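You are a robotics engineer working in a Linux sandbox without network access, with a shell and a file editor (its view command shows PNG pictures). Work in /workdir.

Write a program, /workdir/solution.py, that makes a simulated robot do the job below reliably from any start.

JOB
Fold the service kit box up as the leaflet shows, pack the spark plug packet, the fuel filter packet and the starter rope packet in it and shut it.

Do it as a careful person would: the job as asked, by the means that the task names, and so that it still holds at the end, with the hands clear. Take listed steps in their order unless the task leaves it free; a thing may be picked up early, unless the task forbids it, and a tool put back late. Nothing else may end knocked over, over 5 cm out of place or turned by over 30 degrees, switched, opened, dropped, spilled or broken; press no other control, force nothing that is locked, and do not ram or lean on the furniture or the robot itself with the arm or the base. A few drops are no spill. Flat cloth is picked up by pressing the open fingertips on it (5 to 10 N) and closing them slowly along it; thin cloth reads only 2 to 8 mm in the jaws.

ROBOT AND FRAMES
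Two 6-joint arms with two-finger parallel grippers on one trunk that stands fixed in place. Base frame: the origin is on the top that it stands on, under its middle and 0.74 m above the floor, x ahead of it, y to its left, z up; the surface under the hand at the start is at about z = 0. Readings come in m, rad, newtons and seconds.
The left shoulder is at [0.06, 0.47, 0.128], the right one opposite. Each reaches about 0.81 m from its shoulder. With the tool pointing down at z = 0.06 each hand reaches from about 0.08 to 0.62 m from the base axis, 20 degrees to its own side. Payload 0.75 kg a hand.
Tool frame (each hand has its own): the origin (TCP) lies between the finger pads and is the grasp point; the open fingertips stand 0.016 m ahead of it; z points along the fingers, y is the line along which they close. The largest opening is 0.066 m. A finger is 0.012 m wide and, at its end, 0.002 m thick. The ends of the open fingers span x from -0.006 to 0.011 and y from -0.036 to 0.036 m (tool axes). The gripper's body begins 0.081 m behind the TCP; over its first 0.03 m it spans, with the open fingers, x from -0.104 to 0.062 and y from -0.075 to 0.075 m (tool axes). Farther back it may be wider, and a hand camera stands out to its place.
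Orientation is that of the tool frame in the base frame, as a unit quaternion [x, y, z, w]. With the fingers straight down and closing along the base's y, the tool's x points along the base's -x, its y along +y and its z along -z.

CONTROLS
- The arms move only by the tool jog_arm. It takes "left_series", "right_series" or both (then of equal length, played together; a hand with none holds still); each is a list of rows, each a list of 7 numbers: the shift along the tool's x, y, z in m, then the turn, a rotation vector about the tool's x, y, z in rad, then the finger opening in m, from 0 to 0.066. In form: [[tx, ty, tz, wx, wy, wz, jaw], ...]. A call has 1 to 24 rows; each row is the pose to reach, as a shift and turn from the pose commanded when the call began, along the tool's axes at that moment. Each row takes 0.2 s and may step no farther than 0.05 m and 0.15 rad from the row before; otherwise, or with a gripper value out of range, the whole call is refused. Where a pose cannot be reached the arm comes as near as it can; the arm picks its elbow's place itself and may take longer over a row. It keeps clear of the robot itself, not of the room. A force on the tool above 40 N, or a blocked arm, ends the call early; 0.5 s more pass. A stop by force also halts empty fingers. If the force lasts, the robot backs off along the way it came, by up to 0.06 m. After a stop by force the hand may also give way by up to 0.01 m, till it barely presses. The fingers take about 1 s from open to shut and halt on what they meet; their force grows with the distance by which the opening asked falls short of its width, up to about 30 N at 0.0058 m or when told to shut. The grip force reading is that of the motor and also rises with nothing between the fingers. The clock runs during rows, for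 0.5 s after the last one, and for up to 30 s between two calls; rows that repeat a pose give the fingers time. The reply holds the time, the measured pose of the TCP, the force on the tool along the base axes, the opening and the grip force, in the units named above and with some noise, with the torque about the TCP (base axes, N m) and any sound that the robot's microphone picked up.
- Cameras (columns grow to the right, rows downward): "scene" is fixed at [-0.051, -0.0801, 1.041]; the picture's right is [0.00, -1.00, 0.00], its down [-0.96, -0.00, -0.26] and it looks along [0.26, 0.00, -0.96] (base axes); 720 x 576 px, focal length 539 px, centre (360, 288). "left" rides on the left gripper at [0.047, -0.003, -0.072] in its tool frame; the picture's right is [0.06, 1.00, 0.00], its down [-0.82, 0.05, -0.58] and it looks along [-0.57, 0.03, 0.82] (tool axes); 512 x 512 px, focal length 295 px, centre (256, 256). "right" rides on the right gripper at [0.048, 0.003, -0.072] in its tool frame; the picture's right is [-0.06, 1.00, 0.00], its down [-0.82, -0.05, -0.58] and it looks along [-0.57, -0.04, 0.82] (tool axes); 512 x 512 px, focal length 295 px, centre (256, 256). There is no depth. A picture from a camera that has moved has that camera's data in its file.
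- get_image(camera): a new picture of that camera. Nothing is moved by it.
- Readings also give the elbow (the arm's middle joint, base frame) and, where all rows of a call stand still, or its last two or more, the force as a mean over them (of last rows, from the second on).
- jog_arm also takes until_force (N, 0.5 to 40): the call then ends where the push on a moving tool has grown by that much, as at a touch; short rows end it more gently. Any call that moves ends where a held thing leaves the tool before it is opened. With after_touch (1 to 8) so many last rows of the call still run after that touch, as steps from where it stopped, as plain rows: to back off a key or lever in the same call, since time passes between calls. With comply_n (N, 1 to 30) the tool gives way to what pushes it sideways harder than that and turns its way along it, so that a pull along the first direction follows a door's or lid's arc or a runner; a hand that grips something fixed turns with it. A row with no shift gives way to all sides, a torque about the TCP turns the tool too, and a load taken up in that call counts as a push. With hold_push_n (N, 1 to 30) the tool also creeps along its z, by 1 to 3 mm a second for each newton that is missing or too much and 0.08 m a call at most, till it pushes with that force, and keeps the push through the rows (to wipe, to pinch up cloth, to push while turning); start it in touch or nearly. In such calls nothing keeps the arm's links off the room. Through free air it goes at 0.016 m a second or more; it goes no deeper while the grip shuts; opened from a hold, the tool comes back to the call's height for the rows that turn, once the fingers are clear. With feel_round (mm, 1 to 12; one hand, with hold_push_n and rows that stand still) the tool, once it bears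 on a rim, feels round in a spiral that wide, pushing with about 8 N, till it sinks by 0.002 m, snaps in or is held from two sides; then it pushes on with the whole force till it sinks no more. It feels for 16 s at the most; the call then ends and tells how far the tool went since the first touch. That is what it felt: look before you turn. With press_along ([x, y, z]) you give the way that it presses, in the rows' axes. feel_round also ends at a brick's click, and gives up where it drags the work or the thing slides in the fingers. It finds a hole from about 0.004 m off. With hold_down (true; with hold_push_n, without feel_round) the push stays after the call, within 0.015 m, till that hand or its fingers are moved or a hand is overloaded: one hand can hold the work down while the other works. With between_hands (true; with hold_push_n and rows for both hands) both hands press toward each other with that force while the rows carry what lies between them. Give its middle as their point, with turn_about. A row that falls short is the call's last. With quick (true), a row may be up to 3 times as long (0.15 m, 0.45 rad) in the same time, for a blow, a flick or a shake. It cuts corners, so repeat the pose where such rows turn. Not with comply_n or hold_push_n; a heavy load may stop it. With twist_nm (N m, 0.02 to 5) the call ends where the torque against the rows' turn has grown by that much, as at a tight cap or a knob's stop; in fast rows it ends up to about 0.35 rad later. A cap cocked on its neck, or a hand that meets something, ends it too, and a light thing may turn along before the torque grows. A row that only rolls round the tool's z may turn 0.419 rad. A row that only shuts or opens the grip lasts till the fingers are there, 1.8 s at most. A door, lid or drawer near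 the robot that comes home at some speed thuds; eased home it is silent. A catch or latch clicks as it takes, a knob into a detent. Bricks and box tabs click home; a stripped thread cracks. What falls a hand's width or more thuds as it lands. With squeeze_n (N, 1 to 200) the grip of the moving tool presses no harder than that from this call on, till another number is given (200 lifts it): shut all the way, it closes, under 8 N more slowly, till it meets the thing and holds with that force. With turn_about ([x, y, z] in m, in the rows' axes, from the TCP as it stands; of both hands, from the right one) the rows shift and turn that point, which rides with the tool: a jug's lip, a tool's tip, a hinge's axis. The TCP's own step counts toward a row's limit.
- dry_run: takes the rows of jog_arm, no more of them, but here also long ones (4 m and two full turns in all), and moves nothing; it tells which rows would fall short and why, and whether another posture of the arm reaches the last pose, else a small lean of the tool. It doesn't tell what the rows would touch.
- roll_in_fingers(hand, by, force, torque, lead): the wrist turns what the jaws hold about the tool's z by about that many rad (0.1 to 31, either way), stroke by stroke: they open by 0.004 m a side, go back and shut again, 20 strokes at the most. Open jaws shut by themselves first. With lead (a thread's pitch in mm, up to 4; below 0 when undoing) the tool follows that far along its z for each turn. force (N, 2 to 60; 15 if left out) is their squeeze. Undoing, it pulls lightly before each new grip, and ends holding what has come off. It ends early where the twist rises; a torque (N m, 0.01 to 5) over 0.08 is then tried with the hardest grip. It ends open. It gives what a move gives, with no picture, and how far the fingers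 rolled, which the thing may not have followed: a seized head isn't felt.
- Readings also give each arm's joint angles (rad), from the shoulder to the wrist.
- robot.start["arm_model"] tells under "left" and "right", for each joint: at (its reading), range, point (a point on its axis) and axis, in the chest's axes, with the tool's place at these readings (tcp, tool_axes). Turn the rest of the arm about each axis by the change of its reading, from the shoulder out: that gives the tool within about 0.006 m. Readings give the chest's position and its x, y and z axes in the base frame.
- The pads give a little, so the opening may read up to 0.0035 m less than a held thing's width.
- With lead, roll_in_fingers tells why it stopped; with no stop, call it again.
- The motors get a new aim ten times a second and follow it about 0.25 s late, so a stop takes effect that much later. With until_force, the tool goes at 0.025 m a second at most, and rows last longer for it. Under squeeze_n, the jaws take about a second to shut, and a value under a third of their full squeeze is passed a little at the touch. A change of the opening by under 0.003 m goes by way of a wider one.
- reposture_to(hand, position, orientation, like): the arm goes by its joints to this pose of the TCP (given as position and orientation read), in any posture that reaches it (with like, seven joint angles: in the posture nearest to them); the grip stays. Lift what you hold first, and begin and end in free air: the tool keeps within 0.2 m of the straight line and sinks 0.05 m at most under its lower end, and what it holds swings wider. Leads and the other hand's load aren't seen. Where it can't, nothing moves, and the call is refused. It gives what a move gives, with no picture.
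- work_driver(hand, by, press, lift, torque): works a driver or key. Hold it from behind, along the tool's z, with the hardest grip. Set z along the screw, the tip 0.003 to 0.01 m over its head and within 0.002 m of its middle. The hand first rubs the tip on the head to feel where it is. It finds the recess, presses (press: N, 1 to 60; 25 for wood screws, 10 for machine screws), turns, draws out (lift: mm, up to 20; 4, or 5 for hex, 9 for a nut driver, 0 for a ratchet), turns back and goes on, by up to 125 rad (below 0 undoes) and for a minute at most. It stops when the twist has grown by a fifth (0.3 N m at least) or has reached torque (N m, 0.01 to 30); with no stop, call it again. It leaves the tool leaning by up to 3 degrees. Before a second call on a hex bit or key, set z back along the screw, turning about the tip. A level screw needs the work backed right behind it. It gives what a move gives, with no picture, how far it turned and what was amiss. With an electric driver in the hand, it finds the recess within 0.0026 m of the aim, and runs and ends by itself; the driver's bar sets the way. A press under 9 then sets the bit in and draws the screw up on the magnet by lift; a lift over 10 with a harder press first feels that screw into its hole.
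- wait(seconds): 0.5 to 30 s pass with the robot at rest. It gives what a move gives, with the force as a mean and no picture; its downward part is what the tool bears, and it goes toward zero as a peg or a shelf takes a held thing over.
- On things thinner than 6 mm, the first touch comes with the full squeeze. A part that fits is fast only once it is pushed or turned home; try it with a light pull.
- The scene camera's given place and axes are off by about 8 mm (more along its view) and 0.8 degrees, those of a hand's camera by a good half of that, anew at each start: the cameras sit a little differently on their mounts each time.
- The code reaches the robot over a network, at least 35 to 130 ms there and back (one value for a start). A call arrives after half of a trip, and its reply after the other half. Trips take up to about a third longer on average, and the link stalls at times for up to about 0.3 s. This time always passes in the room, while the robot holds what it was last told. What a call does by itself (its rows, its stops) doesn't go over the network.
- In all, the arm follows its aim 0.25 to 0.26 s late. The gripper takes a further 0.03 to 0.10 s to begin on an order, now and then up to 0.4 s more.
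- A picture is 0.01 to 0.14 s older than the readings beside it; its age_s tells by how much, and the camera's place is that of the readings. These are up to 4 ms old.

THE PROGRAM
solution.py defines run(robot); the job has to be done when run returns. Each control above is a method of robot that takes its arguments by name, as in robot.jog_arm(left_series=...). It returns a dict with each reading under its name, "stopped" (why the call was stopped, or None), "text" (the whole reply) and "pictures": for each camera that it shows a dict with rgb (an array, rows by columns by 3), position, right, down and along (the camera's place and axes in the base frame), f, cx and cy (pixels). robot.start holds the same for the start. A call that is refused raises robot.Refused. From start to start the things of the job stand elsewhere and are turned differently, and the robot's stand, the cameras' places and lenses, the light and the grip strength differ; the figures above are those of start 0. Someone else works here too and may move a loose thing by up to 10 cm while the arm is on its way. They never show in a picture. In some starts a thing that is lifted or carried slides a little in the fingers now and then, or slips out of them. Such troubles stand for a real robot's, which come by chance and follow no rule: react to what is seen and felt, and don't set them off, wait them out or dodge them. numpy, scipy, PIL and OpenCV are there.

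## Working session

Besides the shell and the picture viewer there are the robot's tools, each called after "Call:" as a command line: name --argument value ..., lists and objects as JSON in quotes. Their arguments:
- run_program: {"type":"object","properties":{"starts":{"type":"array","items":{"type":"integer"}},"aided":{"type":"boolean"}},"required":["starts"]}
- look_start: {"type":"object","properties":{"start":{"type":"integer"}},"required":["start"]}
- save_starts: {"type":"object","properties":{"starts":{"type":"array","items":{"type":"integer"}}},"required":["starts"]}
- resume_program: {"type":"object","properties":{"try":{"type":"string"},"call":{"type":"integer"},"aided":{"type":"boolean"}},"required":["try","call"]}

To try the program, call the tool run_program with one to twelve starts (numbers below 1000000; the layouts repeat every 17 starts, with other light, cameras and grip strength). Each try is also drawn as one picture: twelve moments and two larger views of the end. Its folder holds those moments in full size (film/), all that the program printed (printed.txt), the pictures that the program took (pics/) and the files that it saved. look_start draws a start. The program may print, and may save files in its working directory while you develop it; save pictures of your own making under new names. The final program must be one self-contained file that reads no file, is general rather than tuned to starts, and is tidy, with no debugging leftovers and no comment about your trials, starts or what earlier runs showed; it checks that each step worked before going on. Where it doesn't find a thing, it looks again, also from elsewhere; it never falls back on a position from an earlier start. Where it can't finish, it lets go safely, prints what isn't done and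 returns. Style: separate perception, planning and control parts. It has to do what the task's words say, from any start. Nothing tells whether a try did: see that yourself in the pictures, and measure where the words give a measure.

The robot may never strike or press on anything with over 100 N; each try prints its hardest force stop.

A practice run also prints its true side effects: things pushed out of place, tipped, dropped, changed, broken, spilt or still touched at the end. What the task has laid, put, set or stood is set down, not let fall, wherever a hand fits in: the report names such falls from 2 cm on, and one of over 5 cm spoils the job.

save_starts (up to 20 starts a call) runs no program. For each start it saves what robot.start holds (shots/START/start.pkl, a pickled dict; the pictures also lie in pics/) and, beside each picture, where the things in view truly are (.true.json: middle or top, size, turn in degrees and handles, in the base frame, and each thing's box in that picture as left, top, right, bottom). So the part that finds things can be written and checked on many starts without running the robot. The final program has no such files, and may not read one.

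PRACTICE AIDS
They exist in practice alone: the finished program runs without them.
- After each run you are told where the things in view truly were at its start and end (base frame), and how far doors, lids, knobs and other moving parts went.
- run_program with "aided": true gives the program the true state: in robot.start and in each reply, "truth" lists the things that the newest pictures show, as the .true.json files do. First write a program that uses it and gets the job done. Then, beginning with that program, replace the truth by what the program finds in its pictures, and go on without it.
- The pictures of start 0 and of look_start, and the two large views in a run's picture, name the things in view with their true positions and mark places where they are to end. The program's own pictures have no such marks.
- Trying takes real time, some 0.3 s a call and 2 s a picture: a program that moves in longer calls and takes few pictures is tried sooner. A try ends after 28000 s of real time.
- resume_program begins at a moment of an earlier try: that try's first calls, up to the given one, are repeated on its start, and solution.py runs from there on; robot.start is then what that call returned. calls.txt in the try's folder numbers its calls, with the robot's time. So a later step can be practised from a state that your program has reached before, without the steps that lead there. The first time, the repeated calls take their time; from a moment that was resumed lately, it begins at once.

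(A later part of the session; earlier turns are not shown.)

```bash
cd /workdir; cat src/30_strokes.py
```

```text
# ======================================================================================
# Planning: strokes, the tool paths that fold the carton (all in the carton's frame)
# ======================================================================================

Stroke = namedtuple("Stroke", "legs cost")       # legs: {name: waypoints}, in the order of play
Hold = namedtuple("Hold", "pose cost margin")     # how the other hand presses the carton down meanwhile, with shut fingers
# holds: none if the carton need not be held; shapes: the fold angles on the way, last the angles at rest
Step = namedtuple("Step", "kind panel strokes holds shapes touched")

TILTS = ((0, 0), (18, 0.1), (-18, 0.1), (33, 0.25), (-33, 0.25))      # sideways tilt of the tool in degrees, and its cost
SKEWS = ((0, 0), (14, 0.3), (-14, 0.3), (28, 0.6), (-28, 0.6))        # the same for the turn of the jaws from square to a packet
FRONT = ("front wall", "wall top", "inner wall")
SIDES = {"left": -1, "right": 1}


def placed(T, waypoints):
    return [Waypoint(T @ point.pose, point.jaw, T[:3, :3] @ point.force) for point in waypoints]


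def leaning(inward, lean, roll, tilt):
    """Tool axes that close along inward, lean back from it and tilt to the side; roll says which finger is inside."""
    return tool_axes(rotation(inward * tilt) @ (inward * np.sin(lean) - EZ * np.cos(lean)), roll * inward)


def tip_drop(axes):
    """How far the lowest corner of a fingertip lies under the middle of its inner edge."""
    return 0.005 * abs(axes[2, 0]) + 0.002 * abs(axes[2, 1])


def front_angles(wall, rolled):
    """Fold angles from those, in degrees, of the front wall and of the two creases above it together."""
    return {"front wall": wall * DEG, **folded("inner wall", rolled * DEG)}


def at_rest(angles, folds):
    return {**angles, **{name: max(angles[name], rest_after(fold)) for name, fold in folds.items()}}


def folding_force(shape, crease, rest, point):
    """The least force at point that keeps a crease from springing back from its fold in shape to rest."""
    T = panel_pose(shape, crease)
    lever = np.cross(T[:3, :3] @ HINGE_AXES[crease], point - transform(T, PANELS[crease].hinge))
    ears = np.interp(shape[crease], [132 * DEG, 150 * DEG], [0, 0.2]) * crease.endswith("side")      # they bear on the floor
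    return lever * (crease_moment(crease, shape[crease], rest) + ears) / (lever @ lever)


def lift_stroke(name, hinge, length, end, push, roll):
    """Lift a panel off the table by friction: the outer fingertip is pushed against its edge and rises."""
    out, jaw = PANELS[name].outward, 0.062
    axes = leaning(-out, 5 * DEG, roll, 0)

    def at(radius, angle=0.0, height=0.0, push=0.0, down=0.0):
        spoke = out * np.cos(angle) + EZ * np.sin(angle)
        point = hinge * [1, 1, 0] + radius * spoke + (height + tip_drop(axes)) * EZ
        force = np.cross(HINGE_AXES[name], spoke) * crease_moment(name, angle, 0) / length - push * spoke - down * EZ
        return Waypoint(tool_at(point, axes, fingertip(-roll, jaw)), jaw, force)

    clear, touching, rises = length + 0.004, length - 0.001, np.r_[0.0008, 0.002, 0.0033, np.arange(0.005, end * length, 0.002)]
    return {"hover": [at(length + 0.012, height=0.035)._replace(jaw=JAW_OPEN)],
            "reach": [at(length + 0.008, height=0.006), at(clear), at(clear, down=4), at(clear, push=4, down=3),
                      at(touching, push=5, down=4), at(touching, push=8, down=3)],
            "work": [at(touching, push=push, down=3)] + [at(touching, rise / length, push=push) for rise in rises],
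            "leave": [at(length + 0.014, 0.8 * end), at(length + 0.014, 0.8 * end, 0.03)]}


def behind(angles, folds, name, edge, depth, lean):
    """Where a leaning fingertip is that bears on a panel's outer face, that deep below the point edge."""
    overhang = max(0.0, np.pi / 2 - lean - sum(folds.values()))
    point = edge - depth * (PANELS[name].outward * np.cos(overhang) + EZ * np.sin(overhang))
    point = transform(panel_pose({**angles, **folds}, name), point)
    return np.r_[point[:2], max(point[2], 0.003)]


def fold_stroke(angles, crease, panel, edge, schedule, lean, roll, tilt):
    """Fold a crease with the outer finger behind a lifted panel, a little below the point edge, through the folds in schedule."""
    out, axes, depth, narrow = PANELS[panel].outward, leaning(-PANELS[panel].outward, lean, roll, tilt), 0.011, 0.03

    def at(point, jaw, force=NO_FORCE):
        return Waypoint(tool_at(point + (tip_drop(axes) - 0.001) * EZ, axes, fingertip(-roll, jaw)), jaw, force)

    tips = [behind(angles, folds, panel, edge, depth, lean) for folds in schedule]
    sums = np.array([sum(folds.values()) for folds in schedule])
    first = behind(angles, {part: angles[part] for part in schedule[0]}, panel, edge, depth, lean)
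    clear = np.r_[first[:2], max(tips[-1][2] + 0.03, 0.075)]
    return {"hover": [at(first + 0.02 * out + 0.045 * EZ, JAW_OPEN)],
            "reach": [at(first + 0.016 * out + 0.004 * EZ, JAW_OPEN), at(first + 0.004 * out, JAW_OPEN)],
            "work": [at(tip, np.interp(total, [50 * DEG, 100 * DEG], [JAW_OPEN, narrow]), folding_force({**angles, **folds}, crease, angles[crease], tip))
                     for tip, total, folds in zip(tips, sums, schedule)],
            "back": [at(tips[k], narrow) for k in range(len(sums))[::-2] if 0.56 * sums[-1] < sums[k] <= sums[k:].min()],
            "leave": [at(clear, 0.04), at(clear + 0.01 * out + 0.02 * EZ, JAW_OPEN)]}


def ear_stroke(angles, name, roll, tilt):
    """Pinch an ear from above, turn it about its crease well past square, and let it spring back."""
    ear, side = PANELS[name], PANELS[name].parent
    up = PANELS[side].outward
    grasp = ear.hinge * [0, 1, 1] + up * (HALF_WIDTH + 0.028) + 0.046 * ear.outward

    def at(side_angle, ear_angle, jaw, back=0.0):
        T = panel_pose({**angles, side: side_angle, name: ear_angle}, name)
        axes = tool_axes(rotation(EZ * tilt) @ -up, roll * EZ)
        return Waypoint(T @ tool_at(grasp + back * up, axes), jaw)

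    start, stand, square, end = angles[name], angles[side], 90 * DEG, (172 if angles["inner wall"] > 60 * DEG else 165) * DEG
    return {"hover": [at(stand, start, JAW_OPEN, 0.05)],
            "reach": [at(stand, start, 0.04)],
            "work": [at(np.interp(k, [0, 4], [stand, square]), e, 0.0) for k, e in enumerate(np.linspace(start, end, 14))],
            "back": [at(square, e, 0.0) for e in np.linspace(end, 95 * DEG, 6)[1:]],
            "leave": [at(square, 90 * DEG, 0.025), at(square, 90 * DEG, 0.025, 0.05)]}


def raise_stroke(angles, wing, end, first_slant, roll):
    """Pinch a wing and swing the lid and the back wall up by it. The wing may pivot between the pads;
    the slant is that of the tool towards the flap."""
    grasp = np.array([PANELS[wing].outward[0] * (WING_HINGE + 0.027), 0.167, CARD / 2])

    def at(wall, slant, jaw, back=0.0):
        lid = panel_pose({**angles, "back wall": wall}, "lid")
        axes = tool_axes(-EZ * np.cos(slant) - EY * np.sin(slant), roll * EX)
        point = transform(crease_turn(wing, angles[wing]), grasp)
        return Waypoint(lid @ pose(point - back * axes[:, 2], axes), jaw)

    start, rest, last_slant = angles["back wall"], rest_after(end) + 6 * DEG, 43 * DEG
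    walls = np.linspace(start, end, 13)
    slants = np.minimum(first_slant + walls - start, last_slant)
    freed = np.interp(rest, walls, slants)
    return {"hover": [at(start, first_slant, JAW_OPEN, 0.06)],
            "reach": [at(start, first_slant, 0.03, 0.03), at(start, first_slant, 0.03)],
            "work": [at(wall, slant, 0.0) for wall, slant in zip(walls, slants)],
            "back": [at(wall, slant, 0.0) for wall, slant in zip(walls[::-1], slants[::-1]) if wall > rest] + [at(rest, freed, 0.0)],
            "leave": [at(rest, freed, 0.02), at(rest, freed, 0.02, 0.06)]}


def bend_stroke(angles, name, tip, end, freed, down, lead, roll, tilt):
    """Pinch a raised panel from its free edge, with the fingertips at tip, turn it about its crease till the folds are as in end,
    and let it go when they are as in freed. The table takes up the crease's moment if the hand bears down so hard.
    The tool comes in turned by lead, and its closing does that much of the fold."""
    axes = tool_axes(rotation(EZ * tilt) @ -PANELS[name].outward, roll * EZ)

    def at(folds, jaw, back=0.0, down=0.0):
        return Waypoint(panel_pose({**angles, **folds}, name) @ withdrawn(tool_at(tip, axes), back), jaw, -down * EZ)

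    def between(a, b, t):
        return {part: a[part] + t * (b[part] - a[part]) for part in end}

    start, freed = {**angles, name: angles[name] + lead}, {**angles, **freed, name: rest_after(end[name]) + 15 * DEG}
    return {"hover": [at(start, JAW_OPEN, 0.07)],
            "reach": [at(start, JAW_OPEN, 0.03), at(start, JAW_OPEN)],
            "work": [at(between(start, end, t), 0.0, down=down * min(4 * t, 1)) for t in np.linspace(0, 1, 12)],
            "back": [at(between(end, freed, t), 0.0, down=down * (1 - t)) for t in np.linspace(0, 1, 5)[1:]],
            "leave": [at(freed, 0.05), at(freed, 0.05, 0.07)]}


def roll_stroke(angles, x, roll, tilt):
    """Roll the inner wall over with the inner fingertip while the outer one backs the front wall, and pinch it home."""
    def at(wall, rolled, lean, forward=0, down=0, away=0.0):
        T = panel_pose({**angles, **front_angles(wall, rolled)}, "inner wall")
        point = transform(T, [x, np.interp(rolled, (110, 155), (-0.1476, -0.155)), -away])
        jaw = max(point[1] + HALF_DEPTH + CARD / 2, 0.04 * (rolled < 110), 0.008) / np.cos(lean * DEG)
        return Waypoint(tool_at(point, leaning(EY, lean * DEG, roll, tilt), fingertip(roll, jaw)), jaw - 0.002, np.array([0, forward, -down]))

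    def backing(wall, push=0, away=0.0):
        T = panel_pose({**angles, "front wall": wall * DEG}, "front wall")
        axes = leaning(EY, np.clip(93 - wall, 32, 45) * DEG, roll, tilt)
        return Waypoint(tool_at(transform(T, [x, -0.097, -away]), axes, fingertip(-roll, JAW_OPEN)), JAW_OPEN, push * T[:3, 2])

    wall, rolled, shares = angles["front wall"] / DEG, fold_of(angles, "inner wall") / DEG, np.linspace(0, 1, 7)
    if rolled < 80:
        near = at(wall, rolled, 32, away=0.008)
        rising = [at(wall + t * (87 - wall), rolled + t * (92 - rolled), 32, 2 * np.sin(np.pi * t) + 1.5 * t, 6 * t * t) for t in shares]
    else:      # pressed while it hangs over the ears, the inner wall would only bend them
        near, rising = backing(wall, away=0.01), [backing(wall + t * (87 - wall), 8 * t) for t in shares]
    tabs_down = at(89, 160, 0)
    # The tabs catch on the floor, and get past it only when the pinched wall is drawn upwards.
    # They would spring across their slots, were the wall not pushed down as the fingers ease off.
    return {"hover": [Waypoint(pose([0, -0.02, 0.035]) @ near.pose, JAW_OPEN)],
            "reach": [near],
            "work": rising + [at(*state) for state in ((88, 110, 22, 3, 8 * (rolled < 100)), (88, 125, 13, 4, 9), (88, 140, 6, 3, 8), (89, 155, 0, 2, 6))],
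            "tuck": [Waypoint(tabs_down.pose, 0.0, np.array([0, -0.4, 1]) * pull) for pull in (0, 3, 6, 9, 12, 12, 15, 15, 15)],
            "seat": [Waypoint(at(90, 180, 0).pose, jaw / 1000, -10 * EZ) for jaw in (0, 0, 3, 6, 6, 6, 6, 9, 9, 12)],
            "leave": [Waypoint(at(90, 180, 0).pose, 0.03), Waypoint(raised(tabs_down.pose, 0.065), 0.03)]}


def latch_stroke(x, roll, tilt):
    """Press on top of the rolled front wall till its tabs sink into the slots."""
    axes = leaning(EY, 0, roll, tilt)
    T = tool_at([x, -0.057, RIM + 0.001 + tip_drop(axes)], axes)
    return {"hover": [Waypoint(raised(T, 0.06), JAW_OPEN)],
            "reach": [Waypoint(raised(T, 0.02), 0.0), Waypoint(raised(T, 0.004), 0.0)],
            "work": [Waypoint(T, 0.0, -push * EZ) for push in (0, 6, 12, 17, 22, 26, 26, 26)],
            "leave": [Waypoint(T, 0.0), Waypoint(raised(T, 0.05), 0.04)]}


def shut_stroke(angles, x, roll, tilt):
    """Bring the lid over with the outer finger, tuck the flap in with the inner one, and press the lid down."""
    # The outer fingertip is set so near the ridge that the flap's edge passes freely by the inner one.
    # Squeezing the flap drives the back wall outwards till the wings bear on the ears, so the hand goes that way from the first.
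    ridge, back, rest = np.array([x, FLAP_HINGE, -0.002]), 0.026, angles["flap"] / DEG

    def waypoint(point, lean, jaw, force):
        axes = leaning(-EY, lean, roll, tilt)
        return Waypoint(tool_at(point + tip_drop(axes) * EZ, axes, fingertip(-roll, jaw)), jaw, force)

    def pushing(wall, lid, lean, away=0.0):
        folds = {"back wall": wall * DEG, "lid": lid * DEG}
        point, crease = behind(angles, folds, "lid", ridge, back, lean), "back wall" if wall < 90 else "lid"
        return waypoint(point + away * EY, lean, JAW_OPEN, 0.6 * folding_force({**angles, **folds}, crease, angles[crease], point))

    def straddling(wall, lid, flap, down, slack=-0.006):
        """One fingertip on the lid, and one on the flap, down mm from the ridge; the pads give a little, and slip a little."""
        shape = {**angles, "back wall": wall * DEG, "lid": lid * DEG, "flap": flap * DEG}
        outer = transform(panel_pose(shape, "lid"), ridge - back * EY)
        inner = transform(panel_pose(shape, "flap"), ridge * [1, 1, 0] + down / 1000 * EY)
        span, force = inner - outer, 0.6 * folding_force(shape, "lid", 0.0, outer) + 0.3 * (90 - wall) * EY
        return waypoint(outer, np.arctan2(span[2], -span[1]), min(np.linalg.norm(span) + slack, JAW_OPEN), force)

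    wall, lid, lean = angles["back wall"] / DEG, angles["lid"] / DEG, 20 * DEG
    down = waypoint(np.array([x, -0.025, RIM + 0.001]), 0.0, 0.045, NO_FORCE)
    if is_ajar(angles):
        near = straddling(wall, lid + 3, rest, 24, 0.016)
        work = [near]
        tuck = [straddling(wall, lid + t * (64 - lid), rest + t * (110 - rest), 26, -0.006 * t) for t in np.linspace(0, 1, 5)]
    else:
        near, lid = pushing(wall, lid, lean, 0.022), min(lid + 6, 45)
        work = [pushing(a, lid, lean) for a in np.linspace(wall, 91, 7)] + [pushing(91, a, lean) for a in np.linspace(lid, 50, 6)[1:]]
        tuck = [straddling(88 - 4 * min(2 * t, 1), 52 + 7 * t, rest + t * (110 - rest), 26, -0.006 * t) for t in np.linspace(0, 1, 5)]
    return {"hover": [Waypoint(withdrawn(near.pose, 0.09), JAW_OPEN)],
            "reach": [near._replace(force=NO_FORCE)],
            "work": work,
            "tuck": tuck,
            "enter": [straddling(86, 62, 110, 26), straddling(87.5, 67, 110, 25.5), straddling(88, 72, 110, 25), straddling(88, 77, 106, 21)],
            "home": [straddling(88, 80, 98, 14, -0.001), straddling(88, 84, 90, 7, 0.008), down._replace(force=-4 * EZ)],
            "leave": [down, Waypoint(raised(down.pose, 0.02), JAW_OPEN), Waypoint(raised(down.pose, 0.09), JAW_OPEN)]}


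def press_stroke(x, roll, tilt):
    """Press down a lid whose flap is tucked in."""
    axes = leaning(EY, 0, roll, tilt)
    T = tool_at([x, -0.025, RIM + 0.001 + tip_drop(axes)], axes)
    return {"hover": [Waypoint(raised(T, 0.08), JAW_OPEN)],
            "home": [Waypoint(raised(T, 0.04), 0.0), Waypoint(T, 0.0, -4 * EZ)],
            "leave": [Waypoint(T, 0.0), Waypoint(raised(T, 0.08), 0.04)]}


def pointing_down(bearing, lean, quarter_turns):
    return rotation(bearing * DEG * EZ) @ rotation((180 + lean) * DEG * EY) @ rotation(quarter_turns * np.pi / 2 * EZ)


def flat_holds(xs, ys):
    """Ways to press the fingertips on level card, at a grid of points given in mm."""
    holds = []
    for lean, spacing in ((0, 360), (22, 45), (38, 30), (52, 30)):
        for bearing, roll in itertools.product(range(0, 360, spacing), range(4)):
            axes = pointing_down(bearing, lean, roll)
            corner = TIP - np.sign(axes[2].round(2)) * [0.005, 0.002, 0]
            holds += [Hold(tool_at([x / 1000, y / 1000, CARD], axes, corner), lean / 400, 0.004) for x in xs for y in ys]
    return holds


def wall_holds():
    """Ways to press the fingertips on an end of the front wall, with their edge level across its top."""
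    holds = []
    for s, turn, lean, roll in itertools.product((-1, 1), (-20, 0, 20, 38), (35, 48, 60), (1, -1)):
        inward = rotation(-s * turn * DEG * EZ) @ (-s * EX)
        point = np.array([s * 0.086, -0.0575, RIM]) + 0.002 * rotation(np.cross(inward, EZ) * lean * DEG) @ inward
        holds.append(Hold(tool_at(point, leaning(inward, lean * DEG, roll, 0)), lean / 600 + abs(turn) / 300, 0.004))
    return holds


def _flap_site(name):
    """Hinge point, length, places along the edge to work at, and hold points for a panel that starts on the table."""
    hinge, s = PANELS[name].hinge, PANELS[name].outward[0]
    if name in FRONT:
        return PANELS["front wall"].hinge, 0.0992, (0, -0.022, 0.022), flat_holds((-45, 0, 45), (-10, 25))
    if name.endswith("wing"):
        return hinge + 0.015 * EY, 0.0395, (0,), flat_holds((0, -35 * s, -65 * s), (140, 190))
    return hinge, 0.0474, (0, -0.03, 0.03), flat_holds((-10 * s, -45 * s), (-35, 0, 35))


def lift_step(angles, name):
    hinge, length, places, holds = _flap_site(name)
    # pushed harder, the front would buckle at its upper crease, which would then take all of the roll
    end, push, fold = (45 * DEG, 7.5, 36 * DEG) if name in FRONT else (40 * DEG, 15, 40 * DEG)
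    strokes = [Stroke(lift_stroke(name, hinge + along * HINGE_AXES[name], length, end, push, roll), abs(along))
               for along in places for roll in (1, -1)]
    return Step("lift", name, strokes, holds, [angles, {**angles, name: end}, at_rest(angles, {name: fold})], family(name))


def fold_step(angles, name):
    (hinge, length, places, holds), out = _flap_site(name), PANELS[name].outward
    if name == "front wall":
        wall, rolled = angles["front wall"] / DEG, fold_of(angles, "inner wall") / DEG
        schedule = [front_angles(a, rolled + min(2 * (a - wall), 18)) for a in np.linspace(wall, 86, 13)]
    else:
        first, *others = (146, 132, 146, 156, 134, 150, 158, 164) if name.endswith("side") else (170,)
        schedule = [{name: a} for a in np.r_[np.linspace(angles[name], first * DEG, 13), np.array(others) * DEG]]
    edge, panel = hinge * [1, 1, 0] + length * out, "inner wall" if name in FRONT else name
    strokes = [Stroke(fold_stroke(angles, name, panel, edge + along * HINGE_AXES[name], schedule, lean * DEG, roll, tilt * DEG),
                      cost + abs(along) + (lean - 32) / 200)
               for along in places for lean in (32, 45) for roll in (1, -1) for tilt, cost in TILTS[:3]]
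    shapes = [{**angles, **folds} for folds in schedule[::3]] + [at_rest(angles, schedule[-1])]
    if name.endswith("side"):      # the floor sets the ears back
        shapes[-1].update({ear: -35 * DEG for ear in family(name) - {name}})
    return Step("fold", name, strokes, holds, shapes, family(name))


def ear_step(angles, name):
    s, side = PANELS[PANELS[name].parent].outward[0], PANELS[name].parent
    holds = flat_holds((-10 * s, -45 * s), (-30, 0, 30)) + flat_holds((-50, 0, 50), [88, 140, 190] + [-135, -88] * int(angles["front wall"] < 3 * DEG))
    strokes = [Stroke(ear_stroke(angles, name, roll, tilt * DEG), cost) for roll in (1, -1) for tilt, cost in TILTS]
    shapes = [{**angles, name: a} for a in np.r_[np.linspace(angles[name], 165 * DEG, 6), 84 * DEG]]
    return Step("pinch", name, strokes, holds, shapes, {name, side})


def raise_step(angles, name):
    end = 86 * DEG
    strokes = [Stroke(raise_stroke(angles, side + " wing", end, slant * DEG, roll), (43 - slant) / 300)
               for side in SIDES for slant in (43, 15, -10) for roll in (1, -1)]
    shapes = [{**angles, name: a} for a in np.r_[np.linspace(angles[name], end, 6), rest_after(end)]]
    return Step("pinch", name, strokes, flat_holds((-40, -15, 15, 40), (0, 15, 30)), shapes, family(name))


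def bend_step(angles, name):
    """Only a light crease of the flap keeps the lid shut. The inner wall is turned together with the wall top, about the lower
    of their creases; left to itself, the upper one might take all of the roll, and the tabs would not reach their slots."""
    freed, holds = {}, []
    if name == "flap":
        crease, y, end, down = name, FLAP_HINGE + 0.011, {name: 102 * DEG}, 0
        if angles["lid"] > 22 * DEG:      # the lid must be drawn back, or the hand would have to come from below
            drawn = {"back wall": 32 * DEG, "lid": 8 * DEG}
            end, freed, holds = {**end, **drawn}, {part: (angles[part] + drawn[part]) / 2 for part in drawn}, wall_holds()
    else:
        angles = {**angles, "wall top": fold_of(angles, name), "inner wall": 0.0}
        crease, y, end, down = "wall top", -0.1107, {"front wall": 33 * DEG, "wall top": 106 * DEG}, 9
    strokes = [Stroke(bend_stroke(angles, crease, [x, y, CARD / 2], end, freed, down, lead * DEG, roll, tilt * DEG), cost + abs(x) + lead / 200)
               for x in (0, -0.02, 0.02) for lead in (0, 15, 28) for roll in (1, -1) for tilt, cost in TILTS]
    shapes = [{**angles, **{part: angles[part] + t * (end[part] - angles[part]) for part in end}} for t in np.linspace(0, 1, 6)]
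    return Step("bend", name, strokes, holds, shapes + [{**at_rest(angles, end), **freed}], set().union(*map(family, end)))


def roll_step(angles, name):
    strokes = [Stroke(roll_stroke(angles, x, roll, tilt * DEG), cost + abs(x))
               for x in (0, -0.015, 0.015) for roll in (1, -1) for tilt, cost in TILTS]
    shapes = [angles] + [{**angles, **front_angles(wall, rolled)} for wall, rolled in ((66, 72), (88, 92), (88, 140), (90, 180))]
    shapes.append({**angles, **front_angles(90, 180), **{part: 88 * DEG for part in PANELS if part.endswith(("side", "front ear"))}})
    return Step("roll", name, strokes, flat_holds((-50, -20, 20, 50), (10, 25)), shapes,
                set(FRONT) | {"left front ear", "right front ear"})


def latch_step(angles, name):
    strokes = [Stroke(latch_stroke(x, roll, tilt * DEG), cost + abs(x)) for x in (0, -0.04, 0.04) for roll in (1, -1) for tilt, cost in TILTS]
    return Step("latch", name, strokes, flat_holds((-50, -20, 20, 50), (10, 25, 140)), [angles, {**angles, **front_angles(90, 180)}],
                set(FRONT) | {"left front ear", "right front ear"})


def shut_step(angles, name):
    if lid_slope(angles) < 14 * DEG:
        strokes = [Stroke(press_stroke(x, roll, tilt * DEG), cost + abs(x)) for x in (0, -0.03, 0.03) for roll in (1, -1) for tilt, cost in TILTS]
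        return Step("press_home", name, strokes, [], [angles, {**angles, **tucked(90 * DEG, 0)}], family("back wall"))
    strokes = [Stroke(shut_stroke(angles, x, roll, tilt * DEG), cost + abs(x))
               for x in (0, -0.025, 0.025) for roll in (1, -1) for tilt, cost in TILTS]
    if is_ajar(angles):
        return Step("shut", name, strokes, [], [angles, {**angles, **tucked(90 * DEG, 0)}], family("back wall"))
    shapes = [angles, {**angles, "back wall": angles["back wall"] / 2 + 45 * DEG}]
    shapes += [{**angles, "back wall": 90 * DEG, "lid": max(a * DEG, angles["lid"])} for a in (0, 22, 45, 90)]
    shapes[-1:-1] = [{**shapes[-1], "lid": 62 * DEG}]
    shapes[-1]["flap"] = 88 * DEG
    return Step("shut", name, strokes, wall_holds(), shapes, family("back wall"))


Handle = namedtuple("Handle", "hover grip pinch cost")


def handles(angles):
    """Ways to slide the carton: both fingertips pressed on a small flat panel, or a pinch on a side wall."""
    found, lid_flat = [], angles["back wall"] + angles["lid"] < 3 * DEG
    for side, s in SIDES.items():
        spots = [((0.107, -0.087), 0), ((0.107, 0.086), 0)] if abs(angles[side + " side"]) < 3 * DEG else []
        spots += [((0.122, 0.177), 0.3)] if lid_flat and angles[side + " wing"] < 3 * DEG else []
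        for ((x, y), cost), roll, (tilt, extra) in itertools.product(spots, (1, -1), TILTS):
            axes = leaning(EY, 0, roll, tilt * DEG)
            T = tool_at([s * x, y, CARD + tip_drop(axes)], axes)
            found.append(Handle(Waypoint(raised(T, 0.04), JAW_OPEN), Waypoint(T, 0.044, -14 * EZ), False, cost + extra))
        for y, roll, (tilt, extra) in itertools.product((0, -0.025, 0.025) * int(angles[side + " side"] > 55 * DEG and not is_ajar(angles)), (1, -1), TILTS):
            wall = panel_pose(angles, side + " side")
            axes = tool_axes(rotation(EZ * tilt * DEG) @ (-s * EX), roll * EZ)
            hover, grip = (wall @ tool_at([s * (HALF_WIDTH + height), y, CARD / 2], axes) for height in (0.08, 0.025))
            found.append(Handle(Waypoint(hover, 0.045), Waypoint(grip, 0.03), True, extra + 4 * abs(y)))
    return found


def grasps(size):
    """Tool poses that take a packet, in its own frame, each with the width between the pads and a cost."""
    poses, widths, costs = [], [], []
    for closing, width, extra in ((EY, size[1], 0), (EX, size[0], 0.25))[:1 + (size[0] < 0.058)]:
        for roll, lean, (skew, cost) in itertools.product((1, -1), (0, 16, -16, 32, -32, 46, -46, 51, -51), SKEWS):
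            if (width + 0.012 * abs(np.sin(skew * DEG))) / np.cos(skew * DEG) > JAW_OPEN - 0.005:
                continue
            axes = rotation(skew * DEG * EZ) @ leaning(closing, 0, roll, lean * DEG)
            short = 0.008 * unit(axes[:, 2] * [1, 1, 0]) * (abs(lean) > 50)      # for the longest reach, by the near end
            poses.append(tool_at((0.004 + tip_drop(axes) - 0.007 * axes[2, 2]) * EZ - short, axes, TIP - 0.007 * EZ))
            widths.append(width)
            costs.append(extra + cost + abs(lean) / 150)
    return np.array(poses), np.array(widths), np.array(costs)


def slots(name):
    """Poses for a packet in the carton, and their costs: side by side, and clear of the front, where the flap swings in."""
    best = {"starter rope": -0.006, "fuel filter": 0.048, "spark plug": -0.056}[name]
    places = np.array([(x, 0.005, yaw) for x in (best, best - 0.006, best + 0.006, -0.056, -0.028, 0, 0.028, 0.056) for yaw in (np.pi / 2, -np.pi / 2)])
    return pose(CARD * EZ) @ table_pose(*places.T), np.minimum(10 * np.abs(places[:, 0] - best), 0.5)


def in_carton(packet):
    """Whether a packet, placed in the carton's frame, lies on the floor and out of the way of the wings and the flap."""
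    x, y, _ = transform(table_pose(*packet.place), cuboid_corners(packet.size)).T
    return np.abs(x).max() < 0.084 and y.min() > -0.044 and y.max() < 0.058


def next_moves(angles, tries, latched):
    """The steps, as maker and panel, of which any may come next; none once the carton is ready to be packed.
    tries counts the steps made so far, and latched tells that the front's tabs are home."""
    degrees = {name: fold_of(angles, name) / DEG for name in PANELS}
    front_ears, back_ears = ([side + end for side in SIDES] for end in (" front ear", " back ear"))

    def creasing(names, good, bearable):
        return [(lift_step if degrees[name] < 5 else fold_step, name) for name in names
                if degrees[name] < (good if tries[fold_step, name] < 3 else bearable)]

    def turning_in(names, good, bearable):
        return [(ear_step, name) for name in names if degrees[name] < (good if tries[ear_step, name] < 2 + 2 * latched else bearable)]

    wall, rolled = degrees["front wall"], degrees["inner wall"]
    if is_rolled(angles):
        if tries[latch_step, "inner wall"] < (1 if latched else 3):
            return [(latch_step, "inner wall")]
        if degrees["back wall"] < 25:
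            return turning_in(back_ears, 83, 77) + creasing([side + " wing" for side in SIDES], 86, 80) or [(raise_step, "back wall")]
        return [(bend_step, "flap")] * bool(degrees["flap"] < (40 if tries[bend_step, "flap"] < 3 else 30))
    sides = [side + " side" for side in SIDES if max(degrees[side + " front ear"], degrees[side + " back ear"]) < 40]
    if wall < 28 and rolled < 42:
        front = lift_step if 2 * wall + rolled < (12 if tries[lift_step, "front wall"] < 4 else 6) else fold_step, "front wall"
    else:
        front = bend_step if rolled < (42 if tries[bend_step, "inner wall"] < 3 else 30) else roll_step, "inner wall"
    return creasing(sides, 83, 74) or turning_in(front_ears + back_ears, 76 if wall < 5 else 60, 60) or [front]


def scans_after(step):
    """The panels to measure after a step, parents first, each with the range in which its fold may lie."""
    ranges = {step.panel: (-50 if step.panel.endswith("ear") else -3, 100 if step.panel in ("back wall", "lid") else 115)}
    if step.panel in FRONT:
        ranges = dict(zip(FRONT, ((-3, 70), (0, 29), (-3, 60)) if step.panel == "front wall" else ((20, 97), (0, 99), (-3, 125))))
    if step.panel == "flap":
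        wall, lid = step.shapes[0]["back wall"] / DEG, step.shapes[0]["lid"] / DEG
        ranges = {"back wall": (wall - 20, wall + 20), "lid": (lid / 2 - 13, lid + 25), "flap": (-3, 90)}
    if step.panel == "lid":
        ranges = {"back wall": (20, 96), "lid": (-3, 100), "flap": (-3, 110)}
    if step.kind == "fold" and step.panel.endswith("side"):
        ranges.update({ear: (-60, 25) for ear in sorted(family(step.panel) - {step.panel})})
    return {name: np.array(limits) * DEG for name, limits in ranges.items()}
```

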